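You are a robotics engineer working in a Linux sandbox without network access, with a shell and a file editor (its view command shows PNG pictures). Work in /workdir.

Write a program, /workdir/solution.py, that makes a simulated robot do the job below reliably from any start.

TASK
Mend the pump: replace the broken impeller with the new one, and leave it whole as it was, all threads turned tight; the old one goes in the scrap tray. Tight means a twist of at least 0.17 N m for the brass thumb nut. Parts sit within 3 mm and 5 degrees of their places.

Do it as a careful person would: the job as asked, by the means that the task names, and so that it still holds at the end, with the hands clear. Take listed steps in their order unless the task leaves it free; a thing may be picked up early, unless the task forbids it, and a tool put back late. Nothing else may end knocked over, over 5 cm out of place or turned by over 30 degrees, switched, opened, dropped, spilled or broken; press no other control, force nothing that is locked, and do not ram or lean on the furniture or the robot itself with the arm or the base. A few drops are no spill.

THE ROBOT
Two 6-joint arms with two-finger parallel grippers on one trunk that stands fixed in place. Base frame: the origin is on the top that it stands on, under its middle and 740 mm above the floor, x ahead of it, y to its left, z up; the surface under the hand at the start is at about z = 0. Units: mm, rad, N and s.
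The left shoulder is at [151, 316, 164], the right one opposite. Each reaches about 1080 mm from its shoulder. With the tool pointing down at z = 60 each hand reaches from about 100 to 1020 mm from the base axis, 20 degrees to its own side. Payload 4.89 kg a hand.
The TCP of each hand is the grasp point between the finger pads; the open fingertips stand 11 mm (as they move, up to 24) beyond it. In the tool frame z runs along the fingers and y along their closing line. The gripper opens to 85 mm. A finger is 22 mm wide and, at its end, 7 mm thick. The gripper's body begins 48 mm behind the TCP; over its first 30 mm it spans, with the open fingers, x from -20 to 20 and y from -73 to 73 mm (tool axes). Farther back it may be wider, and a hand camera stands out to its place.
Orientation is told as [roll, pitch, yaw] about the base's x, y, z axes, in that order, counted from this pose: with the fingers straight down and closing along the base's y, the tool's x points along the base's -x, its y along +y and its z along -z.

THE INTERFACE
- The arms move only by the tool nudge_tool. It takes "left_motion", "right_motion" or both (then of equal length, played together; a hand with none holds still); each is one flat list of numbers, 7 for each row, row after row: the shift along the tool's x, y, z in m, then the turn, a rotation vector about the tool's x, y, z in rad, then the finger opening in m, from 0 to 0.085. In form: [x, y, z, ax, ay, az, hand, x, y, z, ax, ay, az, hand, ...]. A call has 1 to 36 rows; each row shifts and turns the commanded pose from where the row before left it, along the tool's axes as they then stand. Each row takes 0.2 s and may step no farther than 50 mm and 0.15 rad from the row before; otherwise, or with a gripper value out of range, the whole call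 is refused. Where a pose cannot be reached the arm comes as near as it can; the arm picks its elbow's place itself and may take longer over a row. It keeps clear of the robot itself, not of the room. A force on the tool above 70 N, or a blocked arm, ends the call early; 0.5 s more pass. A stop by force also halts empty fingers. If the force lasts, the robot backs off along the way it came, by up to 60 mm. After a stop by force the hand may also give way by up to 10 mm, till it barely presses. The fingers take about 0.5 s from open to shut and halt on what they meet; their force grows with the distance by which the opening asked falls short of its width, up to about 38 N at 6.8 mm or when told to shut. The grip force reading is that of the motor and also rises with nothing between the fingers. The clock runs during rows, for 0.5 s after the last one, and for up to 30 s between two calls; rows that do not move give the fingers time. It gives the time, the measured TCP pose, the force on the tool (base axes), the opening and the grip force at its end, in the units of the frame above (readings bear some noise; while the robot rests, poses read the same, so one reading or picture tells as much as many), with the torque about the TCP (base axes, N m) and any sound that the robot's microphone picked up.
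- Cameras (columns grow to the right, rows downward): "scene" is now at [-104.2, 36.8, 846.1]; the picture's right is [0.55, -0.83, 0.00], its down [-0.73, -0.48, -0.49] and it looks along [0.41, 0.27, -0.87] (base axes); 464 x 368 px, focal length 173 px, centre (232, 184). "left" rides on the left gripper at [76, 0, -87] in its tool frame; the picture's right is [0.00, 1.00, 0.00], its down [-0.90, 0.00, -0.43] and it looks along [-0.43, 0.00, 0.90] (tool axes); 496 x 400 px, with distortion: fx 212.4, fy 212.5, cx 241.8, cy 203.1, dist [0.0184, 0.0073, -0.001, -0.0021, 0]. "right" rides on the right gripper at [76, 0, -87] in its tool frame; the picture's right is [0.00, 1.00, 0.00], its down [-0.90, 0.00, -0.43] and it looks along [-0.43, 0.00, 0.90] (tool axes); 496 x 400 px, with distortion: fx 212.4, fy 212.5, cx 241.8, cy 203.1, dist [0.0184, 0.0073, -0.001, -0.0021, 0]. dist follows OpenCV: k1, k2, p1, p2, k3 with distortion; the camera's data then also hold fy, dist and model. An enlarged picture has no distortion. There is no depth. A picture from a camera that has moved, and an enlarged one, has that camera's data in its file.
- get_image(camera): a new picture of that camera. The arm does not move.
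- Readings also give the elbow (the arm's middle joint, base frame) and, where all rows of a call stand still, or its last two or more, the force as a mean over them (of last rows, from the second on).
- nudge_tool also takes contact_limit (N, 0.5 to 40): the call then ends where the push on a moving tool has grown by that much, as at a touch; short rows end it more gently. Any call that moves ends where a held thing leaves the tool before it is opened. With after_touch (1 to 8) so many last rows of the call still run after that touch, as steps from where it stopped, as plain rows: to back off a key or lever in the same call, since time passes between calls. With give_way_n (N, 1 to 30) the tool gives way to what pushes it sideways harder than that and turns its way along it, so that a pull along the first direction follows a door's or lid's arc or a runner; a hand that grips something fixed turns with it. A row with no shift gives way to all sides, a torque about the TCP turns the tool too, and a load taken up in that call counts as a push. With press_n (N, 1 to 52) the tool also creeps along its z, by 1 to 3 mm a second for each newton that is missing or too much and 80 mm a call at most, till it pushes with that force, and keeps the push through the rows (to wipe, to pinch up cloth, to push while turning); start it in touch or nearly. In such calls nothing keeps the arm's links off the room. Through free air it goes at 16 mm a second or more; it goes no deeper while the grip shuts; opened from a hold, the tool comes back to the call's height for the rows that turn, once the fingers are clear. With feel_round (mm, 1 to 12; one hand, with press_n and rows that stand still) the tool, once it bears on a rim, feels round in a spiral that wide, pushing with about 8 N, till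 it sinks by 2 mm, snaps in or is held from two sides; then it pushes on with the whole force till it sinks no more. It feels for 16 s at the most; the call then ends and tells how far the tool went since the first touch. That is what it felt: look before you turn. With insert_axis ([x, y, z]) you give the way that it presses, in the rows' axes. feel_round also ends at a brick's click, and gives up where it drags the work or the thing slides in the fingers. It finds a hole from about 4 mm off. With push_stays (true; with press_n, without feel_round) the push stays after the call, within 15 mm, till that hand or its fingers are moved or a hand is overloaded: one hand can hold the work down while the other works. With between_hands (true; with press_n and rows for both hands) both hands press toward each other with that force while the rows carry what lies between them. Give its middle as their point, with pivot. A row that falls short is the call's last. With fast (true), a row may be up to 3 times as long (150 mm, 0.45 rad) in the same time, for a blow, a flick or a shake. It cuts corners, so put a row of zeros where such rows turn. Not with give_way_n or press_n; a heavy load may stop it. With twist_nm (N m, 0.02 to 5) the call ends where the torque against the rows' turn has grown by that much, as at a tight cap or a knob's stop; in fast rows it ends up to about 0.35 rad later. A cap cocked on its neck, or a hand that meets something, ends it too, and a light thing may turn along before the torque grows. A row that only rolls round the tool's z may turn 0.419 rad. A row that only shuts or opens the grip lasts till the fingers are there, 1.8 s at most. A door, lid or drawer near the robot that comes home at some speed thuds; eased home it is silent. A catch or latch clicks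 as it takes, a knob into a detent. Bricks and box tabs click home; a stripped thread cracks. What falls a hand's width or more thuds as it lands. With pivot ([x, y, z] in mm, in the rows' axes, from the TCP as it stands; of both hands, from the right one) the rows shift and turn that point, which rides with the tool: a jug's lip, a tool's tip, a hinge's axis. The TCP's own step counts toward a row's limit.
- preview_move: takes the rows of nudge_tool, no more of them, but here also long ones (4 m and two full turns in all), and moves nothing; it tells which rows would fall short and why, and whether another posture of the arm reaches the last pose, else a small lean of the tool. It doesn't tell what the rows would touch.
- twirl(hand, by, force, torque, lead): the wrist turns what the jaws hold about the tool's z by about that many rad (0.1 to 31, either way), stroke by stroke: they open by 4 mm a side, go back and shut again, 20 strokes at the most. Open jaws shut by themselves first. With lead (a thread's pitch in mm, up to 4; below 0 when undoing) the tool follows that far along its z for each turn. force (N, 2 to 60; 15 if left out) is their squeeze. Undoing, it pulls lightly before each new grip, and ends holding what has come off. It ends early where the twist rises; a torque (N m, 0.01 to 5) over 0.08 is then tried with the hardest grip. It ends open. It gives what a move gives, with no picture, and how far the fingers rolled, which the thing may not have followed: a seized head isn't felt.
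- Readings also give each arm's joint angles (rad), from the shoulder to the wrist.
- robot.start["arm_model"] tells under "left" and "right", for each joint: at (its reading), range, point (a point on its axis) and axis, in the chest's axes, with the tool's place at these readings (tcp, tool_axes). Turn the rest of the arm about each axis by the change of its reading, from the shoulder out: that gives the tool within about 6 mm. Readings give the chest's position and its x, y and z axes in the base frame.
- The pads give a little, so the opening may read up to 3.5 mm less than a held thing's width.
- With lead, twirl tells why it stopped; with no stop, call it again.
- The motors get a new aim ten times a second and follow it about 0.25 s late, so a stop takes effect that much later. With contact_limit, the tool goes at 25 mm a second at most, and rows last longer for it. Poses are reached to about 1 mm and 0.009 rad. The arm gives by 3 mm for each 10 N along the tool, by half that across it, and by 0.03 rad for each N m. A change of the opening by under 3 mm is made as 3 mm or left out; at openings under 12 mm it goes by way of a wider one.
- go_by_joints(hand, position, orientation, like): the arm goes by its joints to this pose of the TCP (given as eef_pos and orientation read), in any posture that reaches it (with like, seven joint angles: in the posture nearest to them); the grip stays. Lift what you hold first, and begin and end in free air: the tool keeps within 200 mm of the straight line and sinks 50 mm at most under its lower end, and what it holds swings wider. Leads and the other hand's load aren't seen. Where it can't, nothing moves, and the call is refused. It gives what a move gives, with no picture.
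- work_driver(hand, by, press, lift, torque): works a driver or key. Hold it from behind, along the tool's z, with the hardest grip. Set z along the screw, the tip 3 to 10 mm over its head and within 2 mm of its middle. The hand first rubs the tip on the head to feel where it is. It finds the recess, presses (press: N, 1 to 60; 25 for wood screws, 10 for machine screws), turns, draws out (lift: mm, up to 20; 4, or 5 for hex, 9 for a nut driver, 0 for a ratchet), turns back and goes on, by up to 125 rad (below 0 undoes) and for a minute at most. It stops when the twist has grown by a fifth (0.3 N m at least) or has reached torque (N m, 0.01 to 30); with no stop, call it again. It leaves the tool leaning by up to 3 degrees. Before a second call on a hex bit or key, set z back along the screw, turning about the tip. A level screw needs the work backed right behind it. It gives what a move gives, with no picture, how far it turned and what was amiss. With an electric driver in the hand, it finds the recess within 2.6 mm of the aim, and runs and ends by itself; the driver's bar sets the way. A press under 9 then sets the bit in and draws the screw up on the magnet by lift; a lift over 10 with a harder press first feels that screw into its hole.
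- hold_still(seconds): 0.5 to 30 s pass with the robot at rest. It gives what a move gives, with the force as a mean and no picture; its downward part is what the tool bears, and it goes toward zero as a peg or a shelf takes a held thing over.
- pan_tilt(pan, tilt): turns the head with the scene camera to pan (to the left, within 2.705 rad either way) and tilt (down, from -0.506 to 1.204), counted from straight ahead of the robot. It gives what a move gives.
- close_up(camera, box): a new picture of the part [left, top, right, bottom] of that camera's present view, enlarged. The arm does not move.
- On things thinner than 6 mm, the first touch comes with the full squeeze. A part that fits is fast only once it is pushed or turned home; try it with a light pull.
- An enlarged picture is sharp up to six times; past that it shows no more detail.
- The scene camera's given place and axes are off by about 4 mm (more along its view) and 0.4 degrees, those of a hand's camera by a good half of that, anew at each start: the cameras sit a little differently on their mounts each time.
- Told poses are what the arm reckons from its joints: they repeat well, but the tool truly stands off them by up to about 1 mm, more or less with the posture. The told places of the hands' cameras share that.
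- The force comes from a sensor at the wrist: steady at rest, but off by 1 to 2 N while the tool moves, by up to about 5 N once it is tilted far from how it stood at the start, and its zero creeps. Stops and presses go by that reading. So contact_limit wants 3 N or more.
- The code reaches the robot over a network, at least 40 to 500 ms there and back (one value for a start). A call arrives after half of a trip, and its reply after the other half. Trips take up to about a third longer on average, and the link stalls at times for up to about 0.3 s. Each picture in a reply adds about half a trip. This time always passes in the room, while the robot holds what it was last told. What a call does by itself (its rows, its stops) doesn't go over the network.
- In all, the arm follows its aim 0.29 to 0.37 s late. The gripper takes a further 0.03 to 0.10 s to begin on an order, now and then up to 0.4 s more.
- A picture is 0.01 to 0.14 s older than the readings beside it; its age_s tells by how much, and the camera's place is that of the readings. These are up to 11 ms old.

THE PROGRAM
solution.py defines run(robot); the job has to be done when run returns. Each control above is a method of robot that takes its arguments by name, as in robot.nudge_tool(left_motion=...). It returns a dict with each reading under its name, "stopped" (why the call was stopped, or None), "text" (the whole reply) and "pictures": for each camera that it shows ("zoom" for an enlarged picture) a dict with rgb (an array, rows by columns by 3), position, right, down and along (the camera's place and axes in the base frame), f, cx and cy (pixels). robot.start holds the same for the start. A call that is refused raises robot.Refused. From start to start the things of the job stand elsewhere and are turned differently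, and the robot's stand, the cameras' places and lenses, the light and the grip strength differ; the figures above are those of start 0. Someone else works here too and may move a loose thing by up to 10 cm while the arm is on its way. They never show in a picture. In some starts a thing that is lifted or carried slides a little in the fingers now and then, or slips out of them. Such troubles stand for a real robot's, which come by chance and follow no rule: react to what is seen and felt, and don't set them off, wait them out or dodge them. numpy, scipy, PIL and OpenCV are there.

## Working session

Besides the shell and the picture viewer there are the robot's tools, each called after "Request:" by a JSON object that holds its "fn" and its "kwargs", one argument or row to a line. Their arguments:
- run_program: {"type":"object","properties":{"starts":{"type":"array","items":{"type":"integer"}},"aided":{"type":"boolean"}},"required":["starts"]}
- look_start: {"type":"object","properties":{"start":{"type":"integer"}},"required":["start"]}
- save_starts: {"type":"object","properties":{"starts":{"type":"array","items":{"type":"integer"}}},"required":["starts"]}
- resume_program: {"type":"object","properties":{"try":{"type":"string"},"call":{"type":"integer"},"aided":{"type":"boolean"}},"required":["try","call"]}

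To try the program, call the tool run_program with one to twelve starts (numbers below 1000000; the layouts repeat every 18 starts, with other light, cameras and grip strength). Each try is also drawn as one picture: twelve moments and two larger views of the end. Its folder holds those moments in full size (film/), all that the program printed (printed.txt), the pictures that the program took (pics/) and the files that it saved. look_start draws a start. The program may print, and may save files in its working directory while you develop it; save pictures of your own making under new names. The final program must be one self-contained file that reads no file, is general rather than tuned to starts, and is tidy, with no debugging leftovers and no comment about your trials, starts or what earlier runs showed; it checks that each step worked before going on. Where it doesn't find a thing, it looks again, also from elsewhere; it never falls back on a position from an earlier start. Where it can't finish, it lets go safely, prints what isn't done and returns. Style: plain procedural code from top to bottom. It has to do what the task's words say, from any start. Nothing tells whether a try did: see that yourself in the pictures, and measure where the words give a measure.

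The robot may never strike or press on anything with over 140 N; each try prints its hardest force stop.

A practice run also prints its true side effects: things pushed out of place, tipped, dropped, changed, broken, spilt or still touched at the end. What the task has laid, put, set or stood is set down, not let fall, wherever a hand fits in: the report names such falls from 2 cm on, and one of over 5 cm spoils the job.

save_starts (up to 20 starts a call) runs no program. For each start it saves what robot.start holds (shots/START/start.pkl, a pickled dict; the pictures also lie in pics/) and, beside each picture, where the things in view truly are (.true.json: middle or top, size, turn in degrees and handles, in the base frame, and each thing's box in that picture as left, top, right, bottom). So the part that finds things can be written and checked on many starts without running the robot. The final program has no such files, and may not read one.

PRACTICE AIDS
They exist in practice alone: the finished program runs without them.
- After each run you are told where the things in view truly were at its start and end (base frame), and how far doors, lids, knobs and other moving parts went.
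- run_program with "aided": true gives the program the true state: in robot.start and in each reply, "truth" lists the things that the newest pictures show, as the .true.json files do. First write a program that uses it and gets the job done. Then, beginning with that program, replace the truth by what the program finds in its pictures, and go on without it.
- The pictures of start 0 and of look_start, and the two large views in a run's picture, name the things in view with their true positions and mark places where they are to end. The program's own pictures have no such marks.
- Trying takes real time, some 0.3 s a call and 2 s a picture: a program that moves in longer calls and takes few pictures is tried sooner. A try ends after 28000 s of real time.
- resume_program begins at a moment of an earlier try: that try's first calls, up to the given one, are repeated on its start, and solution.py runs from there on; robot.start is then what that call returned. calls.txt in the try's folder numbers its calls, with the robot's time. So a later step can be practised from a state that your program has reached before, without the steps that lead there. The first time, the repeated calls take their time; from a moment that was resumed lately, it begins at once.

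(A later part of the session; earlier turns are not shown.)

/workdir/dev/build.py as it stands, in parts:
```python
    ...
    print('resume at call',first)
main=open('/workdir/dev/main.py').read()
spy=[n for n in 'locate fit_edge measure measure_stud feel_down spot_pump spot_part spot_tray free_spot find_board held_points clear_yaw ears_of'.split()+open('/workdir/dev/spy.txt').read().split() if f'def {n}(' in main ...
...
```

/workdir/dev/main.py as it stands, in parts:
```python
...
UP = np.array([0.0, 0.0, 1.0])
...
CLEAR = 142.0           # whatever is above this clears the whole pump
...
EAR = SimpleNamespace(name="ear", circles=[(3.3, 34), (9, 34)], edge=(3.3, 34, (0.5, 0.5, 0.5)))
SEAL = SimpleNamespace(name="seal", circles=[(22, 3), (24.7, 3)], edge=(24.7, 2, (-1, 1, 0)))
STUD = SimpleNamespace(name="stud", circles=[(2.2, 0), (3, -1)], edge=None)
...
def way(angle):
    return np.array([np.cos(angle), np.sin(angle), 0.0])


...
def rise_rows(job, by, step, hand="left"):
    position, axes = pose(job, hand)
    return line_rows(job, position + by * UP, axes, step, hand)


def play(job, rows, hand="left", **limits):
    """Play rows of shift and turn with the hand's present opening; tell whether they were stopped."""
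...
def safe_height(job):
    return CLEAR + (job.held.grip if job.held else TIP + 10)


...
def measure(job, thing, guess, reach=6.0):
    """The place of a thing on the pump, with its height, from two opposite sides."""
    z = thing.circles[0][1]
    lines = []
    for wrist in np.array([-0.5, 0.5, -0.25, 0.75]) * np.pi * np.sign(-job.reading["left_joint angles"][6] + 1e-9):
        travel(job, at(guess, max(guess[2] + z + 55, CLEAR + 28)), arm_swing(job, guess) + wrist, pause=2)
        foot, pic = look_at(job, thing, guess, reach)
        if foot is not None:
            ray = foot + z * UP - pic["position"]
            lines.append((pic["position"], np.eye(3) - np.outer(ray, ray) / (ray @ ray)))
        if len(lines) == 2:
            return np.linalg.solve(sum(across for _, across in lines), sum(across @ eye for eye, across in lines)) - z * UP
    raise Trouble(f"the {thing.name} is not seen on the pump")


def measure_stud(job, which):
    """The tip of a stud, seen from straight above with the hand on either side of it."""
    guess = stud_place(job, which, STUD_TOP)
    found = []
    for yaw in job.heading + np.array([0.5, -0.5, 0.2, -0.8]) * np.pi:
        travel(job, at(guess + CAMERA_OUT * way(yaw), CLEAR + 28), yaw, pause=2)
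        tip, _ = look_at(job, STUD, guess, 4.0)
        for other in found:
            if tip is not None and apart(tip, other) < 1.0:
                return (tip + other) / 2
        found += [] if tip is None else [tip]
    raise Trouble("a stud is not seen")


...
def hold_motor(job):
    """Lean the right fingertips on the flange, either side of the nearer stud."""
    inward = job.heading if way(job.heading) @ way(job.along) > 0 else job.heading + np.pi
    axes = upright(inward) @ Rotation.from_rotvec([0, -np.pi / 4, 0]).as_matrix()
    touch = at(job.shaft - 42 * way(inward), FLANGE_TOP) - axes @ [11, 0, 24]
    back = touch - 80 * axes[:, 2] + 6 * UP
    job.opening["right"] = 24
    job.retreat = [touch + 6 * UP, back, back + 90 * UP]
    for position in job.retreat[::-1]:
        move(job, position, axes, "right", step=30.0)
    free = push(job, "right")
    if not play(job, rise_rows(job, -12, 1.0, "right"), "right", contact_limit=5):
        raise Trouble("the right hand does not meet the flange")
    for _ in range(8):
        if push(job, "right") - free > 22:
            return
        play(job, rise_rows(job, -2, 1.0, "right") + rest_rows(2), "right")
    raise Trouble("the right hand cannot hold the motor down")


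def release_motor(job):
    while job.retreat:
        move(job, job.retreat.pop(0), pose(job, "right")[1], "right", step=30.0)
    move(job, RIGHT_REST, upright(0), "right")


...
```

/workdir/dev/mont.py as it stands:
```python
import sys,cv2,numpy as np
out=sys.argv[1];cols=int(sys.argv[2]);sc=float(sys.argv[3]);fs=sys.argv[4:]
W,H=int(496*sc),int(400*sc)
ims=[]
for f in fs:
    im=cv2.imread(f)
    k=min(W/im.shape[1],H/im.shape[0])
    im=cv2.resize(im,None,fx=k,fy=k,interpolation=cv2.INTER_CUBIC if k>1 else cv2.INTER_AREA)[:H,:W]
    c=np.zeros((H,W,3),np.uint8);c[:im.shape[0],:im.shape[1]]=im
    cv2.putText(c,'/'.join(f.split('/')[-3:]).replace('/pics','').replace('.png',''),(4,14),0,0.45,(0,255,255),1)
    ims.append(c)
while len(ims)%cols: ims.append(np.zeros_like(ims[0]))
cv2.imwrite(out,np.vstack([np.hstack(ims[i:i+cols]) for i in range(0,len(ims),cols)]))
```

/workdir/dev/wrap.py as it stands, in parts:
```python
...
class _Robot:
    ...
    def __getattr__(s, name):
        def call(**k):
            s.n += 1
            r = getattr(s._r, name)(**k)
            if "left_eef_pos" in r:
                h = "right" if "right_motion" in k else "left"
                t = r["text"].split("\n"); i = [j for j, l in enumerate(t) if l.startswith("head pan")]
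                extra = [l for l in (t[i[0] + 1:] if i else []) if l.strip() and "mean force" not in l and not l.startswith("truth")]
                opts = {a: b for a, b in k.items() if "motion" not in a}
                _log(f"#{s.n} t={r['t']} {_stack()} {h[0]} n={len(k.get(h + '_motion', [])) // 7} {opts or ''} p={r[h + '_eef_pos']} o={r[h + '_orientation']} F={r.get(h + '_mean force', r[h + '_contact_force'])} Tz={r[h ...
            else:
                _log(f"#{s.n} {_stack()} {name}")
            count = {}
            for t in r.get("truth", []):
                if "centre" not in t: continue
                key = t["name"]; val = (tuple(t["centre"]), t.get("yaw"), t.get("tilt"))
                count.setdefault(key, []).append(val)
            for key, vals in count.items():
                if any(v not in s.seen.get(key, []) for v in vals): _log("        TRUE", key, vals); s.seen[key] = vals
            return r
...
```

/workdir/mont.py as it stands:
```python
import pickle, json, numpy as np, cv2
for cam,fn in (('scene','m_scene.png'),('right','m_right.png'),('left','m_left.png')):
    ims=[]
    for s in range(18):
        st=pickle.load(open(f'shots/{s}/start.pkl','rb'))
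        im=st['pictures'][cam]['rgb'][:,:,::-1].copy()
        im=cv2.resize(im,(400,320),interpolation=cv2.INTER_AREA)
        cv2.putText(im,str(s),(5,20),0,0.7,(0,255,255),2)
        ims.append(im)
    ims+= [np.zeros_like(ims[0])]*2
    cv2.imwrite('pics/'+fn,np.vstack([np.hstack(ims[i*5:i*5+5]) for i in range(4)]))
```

Request:
{"fn": "run_program", "kwargs": {
  "starts": [0,17],
  "aided": true
}}

```text
start 0: the program ran to its end; ended at 340 s after 178 calls; force stops 0; side effects: none; picture: runs/017_start0/film.png
truly, at the start (base frame, mm): pump housing middle [343.0, 241.0, 105.0], turned -135.0 degrees; new impeller middle [239.0, 102.0, 24.0], turned 151.0 degrees; brass thumb nut middle [388.0, 268.0, 116.0], turned -135.0 degrees; brass thumb nut middle [315.0, 195.0, 116.0], turned -135.0 degrees; pump scrap top [562.0, 371.0, 15.0], turned -135.0 degrees; drain pump motor middle [350.0, 230.0, 65.0], turned -135.0 degrees; green work board middle [343.0, 237.0, 9.0], turned -135.0 degrees; scrap tray middle [562.0, 371.0, 22.0], turned -135.0 degrees
truly, at the end (base frame, mm): pump housing middle [406.0, 409.0, 42.0], turned -135.0 degrees; new impeller middle [239.0, 102.0, 24.0], turned 151.0 degrees; brass thumb nut middle [315.0, 87.0, 20.0], turned -176.0 degrees; brass thumb nut middle [167.0, 138.0, 20.0], turned -109.0 degrees; broken impeller middle [239.0, 17.0, 24.0], turned 44.0 degrees; pump scrap top [562.0, 371.0, 15.0], turned -135.0 degrees; drain pump motor middle [350.0, 231.0, 65.0], turned -135.0 degrees; green work board middle [343.0, 237.0, 9.0], turned -135.0 degrees
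Stopped: the right hand did not get to [314. 195. 105.]. Not done: pull the old impeller, put the old impeller in the tray, press the new impeller on, put the housing back, screw the first nut tight, screw the second nut tight.

start 17: the program ran to its end; ended at 371 s after 180 calls; force stops 0; side effects: none; picture: runs/017_start17/film.png
truly, at the start (base frame, mm): pump housing middle [307.0, 276.0, 105.0], turned -135.0 degrees; new impeller middle [234.0, 159.0, 24.0], turned 138.0 degrees; brass thumb nut middle [353.0, 303.0, 116.0], turned -135.0 degrees; brass thumb nut middle [280.0, 231.0, 116.0], turned -135.0 degrees; pump scrap top [527.0, 407.0, 15.0], turned -135.0 degrees; scrap tray middle [527.0, 407.0, 22.0], turned -135.0 degrees; drain pump motor middle [315.0, 265.0, 65.0], turned -135.0 degrees
truly, at the end (base frame, mm): pump housing middle [370.0, 444.0, 42.0], turned -135.0 degrees; new impeller middle [234.0, 159.0, 24.0], turned 138.0 degrees; brass thumb nut middle [244.0, 81.0, 20.0], turned -75.0 degrees; brass thumb nut middle [160.0, 132.0, 20.0], turned -79.0 degrees; broken impeller middle [173.0, 55.0, 24.0], turned 60.0 degrees; drain pump motor middle [314.0, 266.0, 65.0], turned -135.0 degrees; green work board middle [307.0, 272.0, 9.0], turned -135.0 degrees
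Stopped: the right hand did not get to [277. 229. 105.]. Not done: pull the old impeller, put the old impeller in the tray, press the new impeller on, put the housing back, screw the first nut tight, screw the second nut tight.
```

```bash
cd /workdir; grep -v "fit_edge" runs/017_start0/log.txt | cut -c1-330 | sed -n '/==== step 3/,$p' | grep -v "TRUE pump h"
```

```text
==== step 3 take the housing off after call 113; level -0.01 lens [-2.13 -1.36  3.2   4.57  0.57 -2.82  3.3 ] shaft [349.34 230.96   0.  ] heading 0.7855 {'tray': array([561.34, 369.96,  15.  ]), 'new impeller': array([238.34, 103.96,  11.  ]), 'nut 0': array([313.34,  86.96,  11.  ]), 'nut 1': array([166.34, 137.96,  11.  ])}
#114 t=239.6 take_housing_off>measure>travel>move l n=3  p=[165.7, 138.0, 175.6] o=[-0.002, 0.0, 0.257] F=[-0.5, 0.3, 0.9] Tz=-0.01 op=37.6 j6=1.007  
#115 t=240.7 take_housing_off>measure>travel>roll_wrist l n=2  p=[165.7, 137.9, 175.4] o=[0.0, -0.002, 0.824] F=[0.3, -0.5, 1.0] Tz=-0.02 op=37.6 j6=1.578  
#116 t=243.0 take_housing_off>measure>travel>move l n=8  p=[350.1, 231.4, 189.6] o=[-0.002, 0.002, 1.391] F=[0.5, -0.19, 1.29] Tz=0.0 op=37.6 j6=1.567  
#117 take_housing_off>measure>look_at>close_up close_up
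      = locate ['housing'] [349.74 231.78  74.  ]
#118 t=245.5 take_housing_off>measure>travel>roll_wrist l n=8  p=[349.7, 230.9, 189.6] o=[-0.003, -0.003, -1.751] F=[-0.6, -0.3, 1.6] Tz=0.0 op=37.6 j6=-1.574  
#119 t=246.8 take_housing_off>measure>travel>move l n=3  p=[349.8, 230.9, 189.7] o=[0.003, 0.003, -1.749] F=[-0.08, 0.2, 1.23] Tz=-0.01 op=37.6 j6=-1.566  
#120 take_housing_off>measure>look_at>close_up close_up
      = locate ['housing'] [349.67 231.59  74.  ]
      = measure ['housing'] [349.71 231.69  74.18]
#121 t=249.3 take_housing_off>travel>roll_wrist l n=7  p=[350.1, 231.0, 190.4] o=[0.002, 0.0, 0.785] F=[0.0, 0.1, 1.2] Tz=0.01 op=45.6 j6=0.965  
#122 t=250.2 take_housing_off>travel>move l n=1  p=[349.2, 231.9, 175.2] o=[0.003, 0.0, 0.782] F=[-0.3, -0.3, 0.5] Tz=0.01 op=45.6 j6=0.96  
#123 t=251.2 take_housing_off>travel>move l n=1  p=[349.1, 231.8, 168.4] o=[-0.005, 0.002, 0.782] F=[0.1, -0.3, 1.1] Tz=0.01 op=45.6 j6=0.955  
#124 t=252.7 take_housing_off>settle>move l n=4  p=[350.3, 231.7, 137.9] o=[0.002, -0.008, 0.791] F=[0.4, -0.8, 2.0] Tz=0.01 op=45.6 j6=0.974  
#125 t=254.2 take_housing_off>grip>set_fingers l n=3  p=[350.3, 231.7, 138.2] o=[0.002, -0.008, 0.791] F=[-0.5, -0.64, 2.56] Tz=0.02 op=28.3 j6=0.972  
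#126 t=255.9 take_housing_off>lift l n=5 {'contact_limit': 7} p=[350.0, 232.0, 147.7] o=[0.002, -0.007, 0.791] F=[-0.2, -0.2, 0.8] Tz=0.0 op=28.3 j6=0.972  
#127 t=257.2 take_housing_off>lift>move l n=3  p=[349.6, 231.9, 206.3] o=[-0.003, 0.004, 0.791] F=[-0.5, -0.3, 0.2] Tz=0.01 op=28.3 j6=0.963  
      = free_spot ['housing'] [412.34 398.96  11.  ]
      = clear_yaw ['housing'] 0.791
#128 t=258.3 take_housing_off>lay_aside>put_down>travel>roll_wrist l n=2  p=[349.7, 231.9, 206.6] o=[-0.005, 0.004, 0.29] F=[-0.3, -0.1, -1.0] Tz=-0.01 op=28.3 j6=0.463  
#129 t=260.1 take_housing_off>lay_aside>put_down>travel>move l n=5  p=[412.8, 399.0, 205.5] o=[-0.003, 0.001, 0.791] F=[0.4, -1.0, 0.3] Tz=0.01 op=28.3 j6=0.457  
#130 t=261.4 take_housing_off>lay_aside>put_down>travel>move l n=3  p=[412.6, 398.5, 115.3] o=[0.005, -0.005, 0.789] F=[0.4, -0.6, 0.0] Tz=0.02 op=28.3 j6=0.466  
#131 t=266.4 take_housing_off>lay_aside>put_down>feel_down l n=27 {'contact_limit': 4.0} p=[413.1, 399.1, 75.3] o=[0.005, -0.005, 0.789] F=[0.1, -0.5, 0.9] Tz=0.01 op=28.3 j6=0.464 STOP stopped in row 22 (left hand): the force on the tool changed by as much as was asked; the commanded pose now l ["stopped in row 22 (left hand): 
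      = feel_down [] 75.58000000000001
#132 t=267.9 take_housing_off>lay_aside>put_down>set_fingers l n=3  p=[413.1, 399.1, 75.3] o=[0.005, -0.005, 0.789] F=[0.09, -0.51, 0.74] Tz=0.01 op=46.4 j6=0.464  
#133 t=269.0 take_housing_off>lay_aside>put_down>move l n=2  p=[411.3, 399.0, 125.5] o=[-0.003, 0.002, 0.789] F=[0.6, -0.9, 0.6] Tz=-0.01 op=46.4 j6=0.456  
==== step 4 pull the old impeller after call 133; level -0.01 lens [-2.13 -1.36  3.2   4.57  0.57 -2.82  3.3 ] shaft [349.34 230.96   0.  ] heading 0.7855 {'tray': array([561.34, 369.96,  15.  ]), 'new impeller': array([238.34, 103.96,  11.  ]), 'nut 0': array([313.34,  86.96,  11.  ]), 'nut 1': array([166.34, 137.96,  11.  ]), 
#134 t=270.1 pull_old_impeller>measure>travel>move l n=2  p=[412.0, 399.3, 175.3] o=[-0.003, 0.002, 0.789] F=[-0.1, -0.2, 1.0] Tz=-0.02 op=46.4 j6=0.456  
#135 t=271.4 pull_old_impeller>measure>travel>roll_wrist l n=3  p=[412.0, 399.3, 175.4] o=[-0.002, -0.002, 1.906] F=[-0.1, -0.7, 0.4] Tz=0.0 op=46.4 j6=1.576  
#136 t=273.1 pull_old_impeller>measure>travel>move l n=5  p=[348.5, 230.9, 176.1] o=[-0.003, 0.0, 1.386] F=[-0.1, 0.2, 0.3] Tz=0.0 op=46.4 j6=1.567  
#137 t=274.4 pull_old_impeller>measure>travel>move l n=3  p=[349.9, 231.0, 169.6] o=[0.002, 0.004, 1.391] F=[0.42, -0.06, 0.83] Tz=0.02 op=46.4 j6=1.569  
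#138 pull_old_impeller>measure>look_at>close_up close_up
      = locate ['seal'] [349.71 230.8   74.  ]
#139 t=275.6 pull_old_impeller>measure>travel>move l n=1  p=[349.8, 230.9, 175.8] o=[0.002, 0.004, 1.391] F=[0.5, 0.0, 1.0] Tz=0.01 op=46.4 j6=1.569  
#140 t=277.9 pull_old_impeller>measure>travel>roll_wrist l n=8  p=[349.8, 230.7, 175.4] o=[-0.003, 0.002, -1.75] F=[0.4, 0.8, 0.8] Tz=0.02 op=46.4 j6=-1.569  
#141 t=278.9 pull_old_impeller>measure>travel>move l n=1  p=[349.8, 230.8, 175.5] o=[-0.002, 0.002, -1.747] F=[0.3, 0.7, 0.6] Tz=0.01 op=46.4 j6=-1.564  
#142 t=280.2 pull_old_impeller>measure>travel>move l n=3  p=[348.3, 231.3, 170.0] o=[0.003, -0.005, -1.756] F=[0.15, -0.35, 0.73] Tz=0.02 op=46.4 j6=-1.578  
#143 pull_old_impeller>measure>look_at>close_up close_up
      = locate ['seal'] [349.69 232.03  74.  ]
      = measure ['seal'] [349.7  231.41  72.56]
#144 t=282.0 pull_old_impeller>travel>move l n=1  p=[348.5, 231.3, 175.7] o=[-0.004, 0.002, -1.756] F=[-0.4, 0.2, 0.4] Tz=0.01 op=30.4 j6=-1.574  
#145 t=283.1 pull_old_impeller>travel>roll_wrist l n=2  p=[348.5, 231.3, 175.6] o=[-0.003, 0.0, -2.356] F=[0.7, -0.4, 0.9] Tz=0.01 op=30.4 j6=-2.175  
#146 t=284.0 pull_old_impeller>travel>move l n=1  p=[350.2, 231.1, 175.5] o=[-0.003, 0.0, -2.353] F=[0.1, -0.5, 1.1] Tz=0.01 op=30.4 j6=-2.171  
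#147 t=287.7 pull_old_impeller>hold_motor>move r n=15  p=[273.2, 155.1, 252.0] o=[-0.002, -0.783, 0.782] F=[-0.5, -1.5, 0.6] Tz=0.11 op=23.6 j6=0.213  
#148 t=289.2 pull_old_impeller>hold_motor>move r n=4  p=[273.3, 155.7, 161.7] o=[-0.002, -0.786, 0.787] F=[0.2, -0.4, 0.7] Tz=0.07 op=23.6 j6=0.209  
#149 t=290.6 pull_old_impeller>hold_motor>move r n=3  p=[313.9, 195.6, 104.4] o=[0.009, -0.785, 0.787] F=[-0.2, -0.7, 0.0] Tz=0.07 op=23.6 j6=0.178  
#150 t=293.2 pull_old_impeller>hold_motor r n=12 {'contact_limit': 5} p=[313.9, 195.3, 98.6] o=[0.009, -0.786, 0.789] F=[0.4, -0.8, 1.2] Tz=0.11 op=23.6 j6=0.178 STOP stopped in row 10 (right hand): the force on the tool changed by as much as was asked; the commanded pose now  ["stopped in row 10 (right hand): the force on the t
#151 t=294.7 pull_old_impeller>hold_motor r n=4  p=[313.8, 195.3, 98.5] o=[0.007, -0.789, 0.789] F=[0.02, -0.79, 5.34] Tz=0.1 op=23.6 j6=0.178  
#152 t=296.2 pull_old_impeller>hold_motor r n=4  p=[313.7, 195.3, 98.5] o=[0.003, -0.792, 0.791] F=[-0.1, -1.21, 9.47] Tz=0.12 op=23.6 j6=0.176  
#153 t=297.7 pull_old_impeller>hold_motor r n=4  p=[313.6, 195.3, 98.4] o=[0.002, -0.796, 0.792] F=[-0.26, -1.73, 13.57] Tz=0.12 op=23.6 j6=0.176  
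#154 t=299.2 pull_old_impeller>hold_motor r n=4  p=[313.5, 195.3, 98.4] o=[0.0, -0.799, 0.794] F=[-0.35, -2.33, 17.61] Tz=0.1 op=23.6 j6=0.175  
#155 t=300.8 pull_old_impeller>hold_motor r n=4  p=[313.4, 195.3, 98.3] o=[0.0, -0.803, 0.794] F=[-0.4, -2.85, 21.86] Tz=0.1 op=24.0 j6=0.175  
#156 t=302.3 pull_old_impeller>hold_motor r n=4  p=[313.4, 195.3, 98.3] o=[0.0, -0.806, 0.793] F=[-0.44, -3.19, 25.94] Tz=0.12 op=24.0 j6=0.175  
#157 t=303.6 pull_old_impeller>move l n=3  p=[350.0, 231.5, 128.2] o=[-0.003, 0.0, -2.353] F=[1.1, 0.4, 1.1] Tz=0.01 op=30.4 j6=-2.173  
#158 t=304.7 pull_old_impeller>settle>move l n=2  p=[349.7, 231.4, 115.9] o=[0.005, -0.002, -2.353] F=[-0.2, -0.3, 0.4] Tz=0.01 op=30.4 j6=-2.178  
#159 t=306.2 pull_old_impeller>grip>set_fingers l n=3  p=[349.7, 231.4, 116.2] o=[0.005, 0.0, -2.353] F=[-0.18, -0.03, 0.71] Tz=0.02 op=13.7 j6=-2.178  
#160 t=307.8 pull_old_impeller l n=4  p=[349.7, 231.4, 116.2] o=[0.005, 0.0, -2.353] F=[0.46, -0.27, -2.78] Tz=0.02 op=13.7 j6=-2.178  
#161 t=309.3 pull_old_impeller l n=4  p=[349.7, 231.4, 116.3] o=[0.007, 0.0, -2.353] F=[1.06, -0.49, -9.39] Tz=0.03 op=13.7 j6=-2.178  
#162 t=310.8 pull_old_impeller l n=4  p=[349.7, 231.4, 116.3] o=[0.007, 0.0, -2.353] F=[1.53, -0.62, -16.21] Tz=0.02 op=13.7 j6=-2.178  
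#163 t=312.3 pull_old_impeller l n=4  p=[349.6, 231.5, 116.2] o=[0.007, 0.0, -2.353] F=[2.82, -0.87, -22.3] Tz=0.02 op=13.7 j6=-2.178  
#164 t=313.9 pull_old_impeller l n=4  p=[349.1, 231.8, 126.0] o=[0.005, -0.002, -2.353] F=[0.27, -0.39, 0.25] Tz=0.01 op=13.7 j6=-2.178  ['heard: pop']
        TRUE brass thumb nut [((315.0, 87.0, 20.0), -176.0, 0), ((167.0, 138.0, 20.0), -109.0, 0)]
        TRUE broken impeller [((349.0, 231.0, 97.0), -135.0, 1)]
#165 t=315.6 pull_old_impeller>lift l n=5 {'contact_limit': 7} p=[348.8, 231.4, 136.0] o=[0.005, -0.002, -2.353] F=[-0.1, 0.1, 0.4] Tz=-0.01 op=13.7 j6=-2.178  
        TRUE broken impeller [((349.0, 231.0, 107.0), -135.0, 1)]
#166 t=316.7 pull_old_impeller>lift>move l n=2  p=[348.4, 231.4, 184.6] o=[-0.004, 0.0, -2.353] F=[0.0, -0.1, 0.3] Tz=0.0 op=13.7 j6=-2.171  
        TRUE broken impeller [((349.0, 231.0, 156.0), -135.0, 1)]
#167 t=317.6 pull_old_impeller>release_motor>move r n=1  p=[313.4, 195.7, 98.7] o=[0.0, -0.798, 0.793] F=[0.0, -1.7, 14.0] Tz=0.08 op=23.6 j6=0.176  
        TRUE broken impeller [((349.0, 231.0, 155.0), -135.0, 1)]
Traceback (most recent call last):
  File "solution.py", line 998, in g
    try: f(job)
         ~^^^^^
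  File "solution.py", line 782, in pull_old_impeller
    return release_motor(job)
  File "solution.py", line 763, in release_motor
    move(job, job.retreat.pop(0), pose(job, "right")[1], "right", step=30.0)
    ~~~~^^^^^^^^^^^^^^^^^^^^^^^^^^^^^^^^^^^^^^^^^^^^^^^^^^^^^^^^^^^^^^^^^^^^
  File "solution.py", line 158, in move
    raise Trouble(f"the {hand} hand did not get to {np.round(position)}")
<run_path>.Trouble: the right hand did not get to [314. 195. 105.]

#168 t=318.9 let_go>release_motor>move r n=3  p=[274.6, 155.6, 155.6] o=[0.005, -0.787, 0.789] F=[0.0, -0.8, -0.5] Tz=0.1 op=23.6 j6=0.201  
#169 t=320.5 let_go>release_motor>move r n=4  p=[273.1, 154.7, 251.9] o=[0.005, -0.785, 0.788] F=[0.3, -0.2, -0.4] Tz=0.06 op=23.6 j6=0.202  
#170 t=323.4 let_go>release_motor>move r n=11  p=[379.0, -260.0, 318.7] o=[0.011, 0.0, 0.0] F=[-0.4, 0.0, 0.1] Tz=0.0 op=23.6 j6=0.073  
      = free_spot ['old impeller'] [238.34  17.96  11.  ]
      = clear_yaw ['old impeller'] 0.785485920493068
#171 t=326.2 let_go>lay_aside>put_down>travel>roll_wrist l n=10  p=[349.4, 231.0, 183.8] o=[0.004, -0.001, 1.447] F=[-0.6, -0.5, 0.9] Tz=0.02 op=13.7 j6=1.63  
        TRUE broken impeller [((350.0, 231.0, 155.0), 83.0, 1)]
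#172 t=328.3 let_go>lay_aside>put_down>travel>move l n=7  p=[237.9, 18.3, 183.3] o=[-0.004, -0.002, 0.785] F=[1.3, 0.4, 0.4] Tz=-0.01 op=13.7 j6=1.63  
        TRUE broken impeller [((239.0, 18.0, 155.0), 45.0, 1)]
#173 t=329.6 let_go>lay_aside>put_down>travel>move l n=3  p=[238.4, 17.8, 92.9] o=[-0.002, -0.002, 0.785] F=[0.2, 0.2, 1.1] Tz=0.02 op=13.7 j6=1.63  
        TRUE broken impeller [((239.0, 17.0, 64.0), 45.0, 1)]
#174 t=334.5 let_go>lay_aside>put_down>feel_down l n=27 {'contact_limit': 4.0} p=[238.5, 18.2, 53.3] o=[-0.002, -0.002, 0.785] F=[-0.6, 0.0, 1.7] Tz=0.03 op=13.7 j6=1.63 STOP stopped in row 21 (left hand): the force on the tool changed by as much as was asked; the commanded pose now l ["stopped in row 21 (left hand): the force o
        TRUE broken impeller [((239.0, 17.0, 24.0), 45.0, 1)]
      = feel_down [] 53.490000000000016
#175 t=336.0 let_go>lay_aside>put_down>set_fingers l n=3  p=[238.5, 18.1, 53.3] o=[-0.002, -0.002, 0.785] F=[-0.78, 0.13, 1.4] Tz=0.02 op=30.0 j6=1.63  
        TRUE broken impeller [((239.0, 17.0, 24.0), 44.0, 0)]
#176 t=337.1 let_go>lay_aside>put_down>move l n=2  p=[238.1, 18.4, 103.1] o=[0.005, 0.005, 0.785] F=[-0.5, 0.7, 0.1] Tz=0.0 op=30.0 j6=1.625  
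#177 t=338.3 let_go>travel>move l n=2  p=[238.5, 18.2, 175.8] o=[-0.002, -0.002, 0.785] F=[-0.5, 0.8, 0.6] Tz=0.0 op=30.0 j6=1.63  
#178 t=339.8 let_go>travel>move l n=4  p=[238.3, 18.1, 299.6] o=[-0.002, -0.002, 0.785] F=[-0.4, -0.2, 0.1] Tz=0.02 op=30.0 j6=1.63  
```

View /workdir/runs/017_start0/film.png

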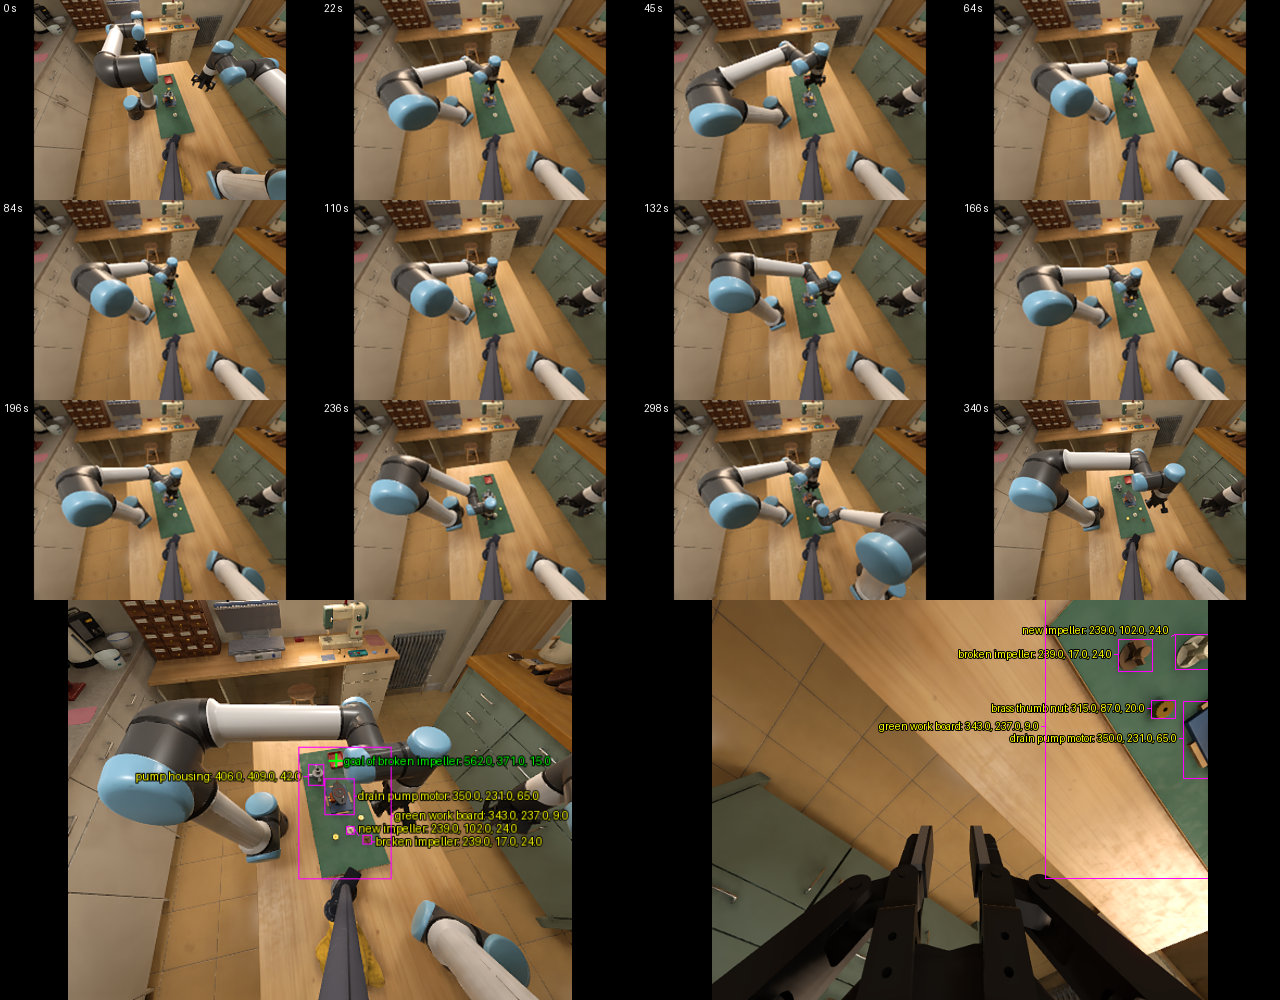

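```bash
cd /workdir; python3 - <<'E'
s=open('/workdir/dev/main.py').read()
s=s.replace('''    job.retreat = [touch + 6 * UP, back, back + 90 * UP]
    for position in job.retreat[::-1]:
''','''    job.retreat = [back, back + 90 * UP]
    for position in job.retreat[::-1] + [touch + 6 * UP]:
''')
s=s.replace('''def release_motor(job):
    while''','''def release_motor(job):
    play(job, rise_rows(job, 20, 5.0, "right"), "right")
    while''')
s=s.replace("edge=(24.7, 2, (-1, 1, 0))","edge=(24.7, 0.6, (-1, 1, 0))")
s=s.replace("max(guess[2] + z + 55, CLEAR + 28))","max(guess[2] + z + 55, safe_height(job)))").replace("way(yaw), CLEAR + 28), yaw","way(yaw), safe_height(job)), yaw")
open('/workdir/dev/main.py','w').write(s)
E
sed -i 's/str(r\[.stopped.\])\[:110\]/str(r["stopped"])[:260]/; s/and "mean force" not in l/and "mean force" not in l and not l.startswith("stopped")/' dev/wrap.py; grep -n "STOP" dev/wrap.py | cut -c1-50; python3 dev/build.py 99 017_start0 4; python3 -c "compile(open('/workdir/solution.py').read(),'s','exec')"
```

```text
20:                _log(f"#{s.n} t={r['t']} {_stac
resume at call 133
```

Request:
{"fn": "resume_program", "kwargs": {
  "try": "017_start0",
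  "call": 133,
  "aided": true
}}

```text
start 0: the program ran to its end; ended at 615 s after 244 calls; force stops 0; side effects: none; picture: runs/018_start0/film.png
truly, at the start (base frame, mm): pump housing middle [343.0, 241.0, 105.0], turned -135.0 degrees; new impeller middle [239.0, 102.0, 24.0], turned 151.0 degrees; brass thumb nut middle [388.0, 268.0, 116.0], turned -135.0 degrees; brass thumb nut middle [315.0, 195.0, 116.0], turned -135.0 degrees; pump scrap top [562.0, 371.0, 15.0], turned -135.0 degrees; drain pump motor middle [350.0, 230.0, 65.0], turned -135.0 degrees; green work board middle [343.0, 237.0, 9.0], turned -135.0 degrees; scrap tray middle [562.0, 371.0, 22.0], turned -135.0 degrees
truly, at the end (base frame, mm): pump housing middle [406.0, 409.0, 42.0], turned -135.0 degrees; new impeller middle [239.0, 16.0, 24.0], turned 149.0 degrees; brass thumb nut middle [315.0, 87.0, 20.0], turned -176.0 degrees; brass thumb nut middle [167.0, 138.0, 20.0], turned -109.0 degrees; broken impeller middle [562.0, 373.0, 28.0], turned 44.0 degrees; pump scrap top [562.0, 371.0, 15.0], turned -135.0 degrees; drain pump motor middle [350.0, 231.0, 65.0], turned -135.0 degrees; green work board middle [343.0, 237.0, 9.0], turned -135.0 degrees
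the new impeller has slid in the fingers
the new impeller has slid in the fingers
the new impeller has slid in the fingers
the new impeller has slid in the fingers
the new impeller has slid in the fingers
the new impeller has slid in the fingers
Stopped: the new impeller has slid in the fingers. Not done: press the new impeller on, put the housing back, screw the first nut tight, screw the second nut tight.
```

```bash
cd /workdir; cat > dev/lg.sh <<'E'
#!/bin/bash
# lg.sh try from-pattern [lines] [width]
grep -v "fit_edge" /workdir/runs/$1/log.txt | sed -n "/$2/,\$p" | head -${3:-80} | sed 's/np.float64//g; s/array//g; s/stopped in row//; s/the force on the tool changed.*/touch/' | cut -c1-${4:-230}
E
chmod +x dev/lg.sh; dev/lg.sh 018_start0 "==== step 6" 60 | grep -v "TRUE [^n]"; grep "STOP" runs/018_start0/log.txt | head -1
```

```text
==== step 6 press the new impeller on after call 175; level -0.01 lens [-2.13 -1.36  3.2   4.57  0.57 -2.82  3.3 ] shaft [349.59 231.75   0.  ] heading 0.7855 {'tray': ([560.84, 372.46,  15.  ]), 'new impeller': ([238.34, 103.96, 
#176 t=336.3 fit_impeller>measure>travel>move l n=2  p=[560.7, 372.7, 175.1] o=[0.0, 0.003, 0.784] F=[0.3, 0.4, 1.1] Tz=-0.01 op=30.0 j6=0.607  
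#177 t=337.6 fit_impeller>measure>travel>roll_wrist l n=3  p=[560.8, 372.7, 174.8] o=[0.0, 0.0, 1.756] F=[0.0, 0.0, 0.6] Tz=0.0 op=30.0 j6=1.58  
#178 t=340.2 fit_impeller>measure>travel>move l n=9  p=[348.9, 232.7, 176.3] o=[0.0, 0.002, 1.389] F=[-0.39, -0.2, 0.45] Tz=0.02 op=30.0 j6=1.564  
#179 fit_impeller>measure>look_at>close_up close_up
      = locate ['seal'] [349.72 231.59  74.  ]
#180 t=342.7 fit_impeller>measure>travel>roll_wrist l n=8  p=[349.2, 232.6, 176.1] o=[-0.003, -0.002, -1.751] F=[0.2, -0.2, 0.7] Tz=0.0 op=30.0 j6=-1.576  
#181 t=344.0 fit_impeller>measure>travel>move l n=3  p=[349.6, 231.7, 174.9] o=[0.004, 0.003, -1.747] F=[-0.02, -0.26, 1.05] Tz=0.0 op=30.0 j6=-1.566  
#182 fit_impeller>measure>look_at>close_up close_up
      = locate ['seal'] [349.68 231.89  74.  ]
      = measure ['seal'] [349.7  231.74  73.65]
#183 t=346.6 fit_impeller>fetch>find_part>travel>roll_wrist l n=8  p=[349.6, 231.9, 175.7] o=[-0.002, -0.005, 1.202] F=[0.1, 0.0, 0.4] Tz=0.0 op=85.2 j6=1.382  
#184 t=348.4 fit_impeller>fetch>find_part>travel>move l n=5  p=[258.8, 125.7, 230.2] o=[-0.002, 0.001, 0.779] F=[0.0, 0.7, 0.7] Tz=0.01 op=85.2 j6=1.368  
#185 fit_impeller>fetch>find_part>picture get_image
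      = spot_part ['new impeller'] [([239.34, 103.96,  11.  ]), ([314.34,  89.96,  11.  ])]
      = clear_yaw ['new impeller'] 0.785485920493068
#186 t=349.9 fit_impeller>fetch>find_part>travel>move l n=2  p=[239.1, 103.7, 175.5] o=[0.0, 0.0, 0.789] F=[0.6, -0.3, 1.2] Tz=0.01 op=85.2 j6=1.466  
#187 t=351.4 fit_impeller>fetch>find_part>travel>move l n=4  p=[239.5, 104.2, 107.4] o=[-0.002, 0.002, 0.789] F=[0.8, -0.14, 0.41] Tz=0.01 op=85.2 j6=1.463  
#188 fit_impeller>fetch>find_part>look_at>close_up close_up
      = locate ['new impeller'] [238.79 103.26  11.  ]
#189 t=352.7 fit_impeller>fetch>move l n=2  p=[239.3, 103.3, 84.0] o=[0.005, 0.0, 0.78] F=[0.0, 0.7, 0.9] Tz=0.0 op=30.0 j6=1.461  
#190 t=354.8 fit_impeller>fetch l n=7 {'contact_limit': 5} p=[239.1, 103.2, 55.6] o=[0.005, 0.0, 0.78] F=[0.3, -0.3, 1.3] Tz=0.01 op=30.0 j6=1.461  
#191 t=355.7 fit_impeller>fetch>settle>move l n=1  p=[238.6, 103.7, 52.4] o=[-0.002, 0.002, 0.789] F=[0.1, 0.7, 1.3] Tz=0.02 op=30.0 j6=1.468  
#192 t=357.2 fit_impeller>fetch>grip>set_fingers l n=3  p=[238.6, 103.7, 52.4] o=[-0.002, 0.002, 0.789] F=[0.0, 0.69, 1.52] Tz=0.02 op=13.7 j6=1.468  
        TRUE new impeller [((239.0, 102.0, 24.0), 152.0, 0)]
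#193 fit_impeller>fetch>held_points>close_up close_up
      = locate ['new impeller'] [238.18 103.91  11.  ]
      = held_points ['new impeller'] [[ 0.07  0.53 41.41]]
#194 t=359.1 fit_impeller>fetch>lift l n=5 {'contact_limit': 7} p=[238.9, 103.6, 63.1] o=[-0.004, 0.002, 0.789] F=[-0.1, 0.4, 0.5] Tz=-0.01 op=13.7 j6=1.468  
        TRUE new impeller [((239.0, 102.0, 35.0), 152.0, 0)]
#195 t=360.8 fit_impeller>fetch>lift>move l n=5  p=[238.8, 103.6, 184.4] o=[0.002, 0.0, 0.789] F=[-0.4, -0.4, 0.8] Tz=0.0 op=13.7 j6=1.47  
        TRUE new impeller [((239.0, 102.0, 156.0), 152.0, 0)]
#196 t=362.0 fit_impeller>travel>roll_wrist l n=2  p=[238.8, 103.6, 184.0] o=[0.0, 0.002, 0.288] F=[-0.3, -0.6, 0.3] Tz=0.0 op=13.7 j6=0.967  
        TRUE new impeller [((238.0, 103.0, 156.0), 123.0, 0)]
#197 t=363.7 fit_impeller>travel>move l n=5  p=[349.6, 231.8, 184.0] o=[-0.004, -0.002, 0.784] F=[0.3, 0.2, 0.5] Tz=0.02 op=13.7 j6=0.962  
        TRUE new impeller [((350.0, 231.0, 156.0), 151.0, 0)]
#198 t=365.0 fit_impeller>travel>move l n=3  p=[349.4, 231.5, 138.4] o=[0.0, -0.002, 0.783] F=[0.5, 0.6, 1.1] Tz=0.02 op=13.7 j6=0.962  
        TRUE new impeller [((350.0, 231.0, 110.0), 151.0, 0)]
#199 t=365.9 fit_impeller>settle>move l n=1  p=[350.1, 231.0, 133.4] o=[0.0, -0.002, 0.782] F=[0.4, 0.7, 1.3] Tz=0.03 op=13.7 j6=0.965  
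        TRUE new impeller [((351.0, 230.0, 105.0), 151.0, 0)]
#200 fit_impeller>check_hold>held_points>close_up close_up
      = locate ['new impeller'] None
      = held_points ['new impeller'] None
      = free_spot ['new impeller'] [238.34  17.96  11.  ]
      = clear_yaw ['new impeller'] 0.785485920493068
#201 t=367.3 lay_aside>put_down>travel>move l n=2  p=[351.0, 231.1, 184.7] o=[0.007, 0.003, 0.792] F=[0.5, -0.1, 0.2] Tz=0.0 op=13.7 j6=0.972  
        TRUE new impeller [((351.0, 230.0, 156.0), 152.0, 1)]
#202 t=368.4 lay_aside>put_down>travel>roll_wrist l n=2  p=[351.0, 231.1, 184.3] o=[0.007, 0.002, 1.443] F=[-0.2, 0.2, 0.2] Tz=-0.01 op=13.7 j6=1.621  
        TRUE new impeller [((351.0, 230.0, 156.0), -171.0, 1)]
#203 t=370.5 lay_aside>put_down>travel>move l n=7  p=[238.2, 18.3, 183.0] o=[0.0, -0.002, 0.789] F=[0.1, 0.9, 0.3] Tz=0.01 op=13.7 j6=1.634  
        TRUE new impeller [((238.0, 17.0, 155.0), 151.0, 0)]
#204 t=371.8 lay_aside>put_down>travel>move l n=3  p=[238.3, 17.6, 92.8] o=[-0.002, -0.002, 0.78] F=[-0.2, 0.5, 1.7] Tz=0.02 op=13.7 j6=1.627  
        TRUE new impeller [((238.0, 16.0, 65.0), 151.0, 0)]
#205 t=376.9 lay_aside>put_down>feel_down l n=27 {'contact_limit': 4.0} p=[238.8, 17.0, 52.6] o=[-0.002, -0.002, 0.782] F=[0.1, 0.4, 0.7] Tz=0.02 op=13.7 j6=1.627 STOP  22 (left hand): touch
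        TRUE new impeller [((239.0, 16.0, 24.0), 151.0, 0)]
      = feel_down [] 52.310000000000024
#206 t=378.4 lay_aside>put_down>set_fingers l n=3  p=[238.8, 17.0, 52.6] o=[-0.002, -0.002, 0.782] F=[-0.06, 0.33, 0.69] Tz=0.02 op=30.0 j6=1.627  
#207 t=379.5 lay_aside>put_down>move l n=2  p=[237.8, 18.6, 102.6] o=[-0.004, 0.0, 0.782] F=[0.0, 0.0, -0.2] Tz=0.01 op=30.0 j6=1.627  
#208 t=380.6 fit_impeller>measure>travel>move l n=2  p=[238.0, 19.0, 175.8] o=[0.005, -0.002, 0.782] F=[0.1, 0.1, 0.0] Tz=0.0 op=30.0 j6=1.625  
#146 t=288.9 pull_old_impeller>hold_motor r n=12 {'contact_limit': 5} p=[313.8, 195.7, 98.5] o=[0.0, -0.785, 0.782] F=[-0.6, -1.4, 1.0] Tz=0.09 op=23.6 j6=0.188 STOP stopped in row 10 (right hand): the force on the tool changed by as much as was asked; the commanded pose now lies on the row's line, as far along as the tool got 
```

```bash
cd /workdir; ls runs/018_start0/pics | grep png | head -30 | tr '\n' ' '; grep -A2 "^#200\|^#193" runs/018_start0/log.txt | cut -c1-150; python3 dev/mont.py pics/a.png 4 0.9 $(ls runs/018_start0/pics/*zoom.png | sed -n 3,10p)
```

```text
170_zoom.png 173_zoom.png 206_left.png 216_zoom.png 219_zoom.png 222_left.png 225_zoom.png 231_zoom.png 238_zoom.png 249_zoom.png 252_zoom.png 256_left.png 259_zoom.png 272_zoom.png 281_zoom.png 292_zoom.png 295_zoom.png 298_left.png 301_zoom.png 306_zoom.png 315_zoom.png 325_zoom.png 328_zoom.png 332_left.png 335_zoom.png 342_zoom.png 349_zoom.png 360_zoom.png 363_zoom.png 366_left.png #193 fit_impeller>fetch>held_points>close_up close_up
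      = fit_edge [] (array([238.18, 103.91,  11.  ]), np.float64(0.5))
      = locate ['new impeller'] [238.18 103.91  11.  ]
--
#200 fit_impeller>check_hold>held_points>close_up close_up
      = fit_edge [] (array([349.46, 230.73,  92.  ]), np.float64(0.24444444444444444))
      = locate ['new impeller'] None
```

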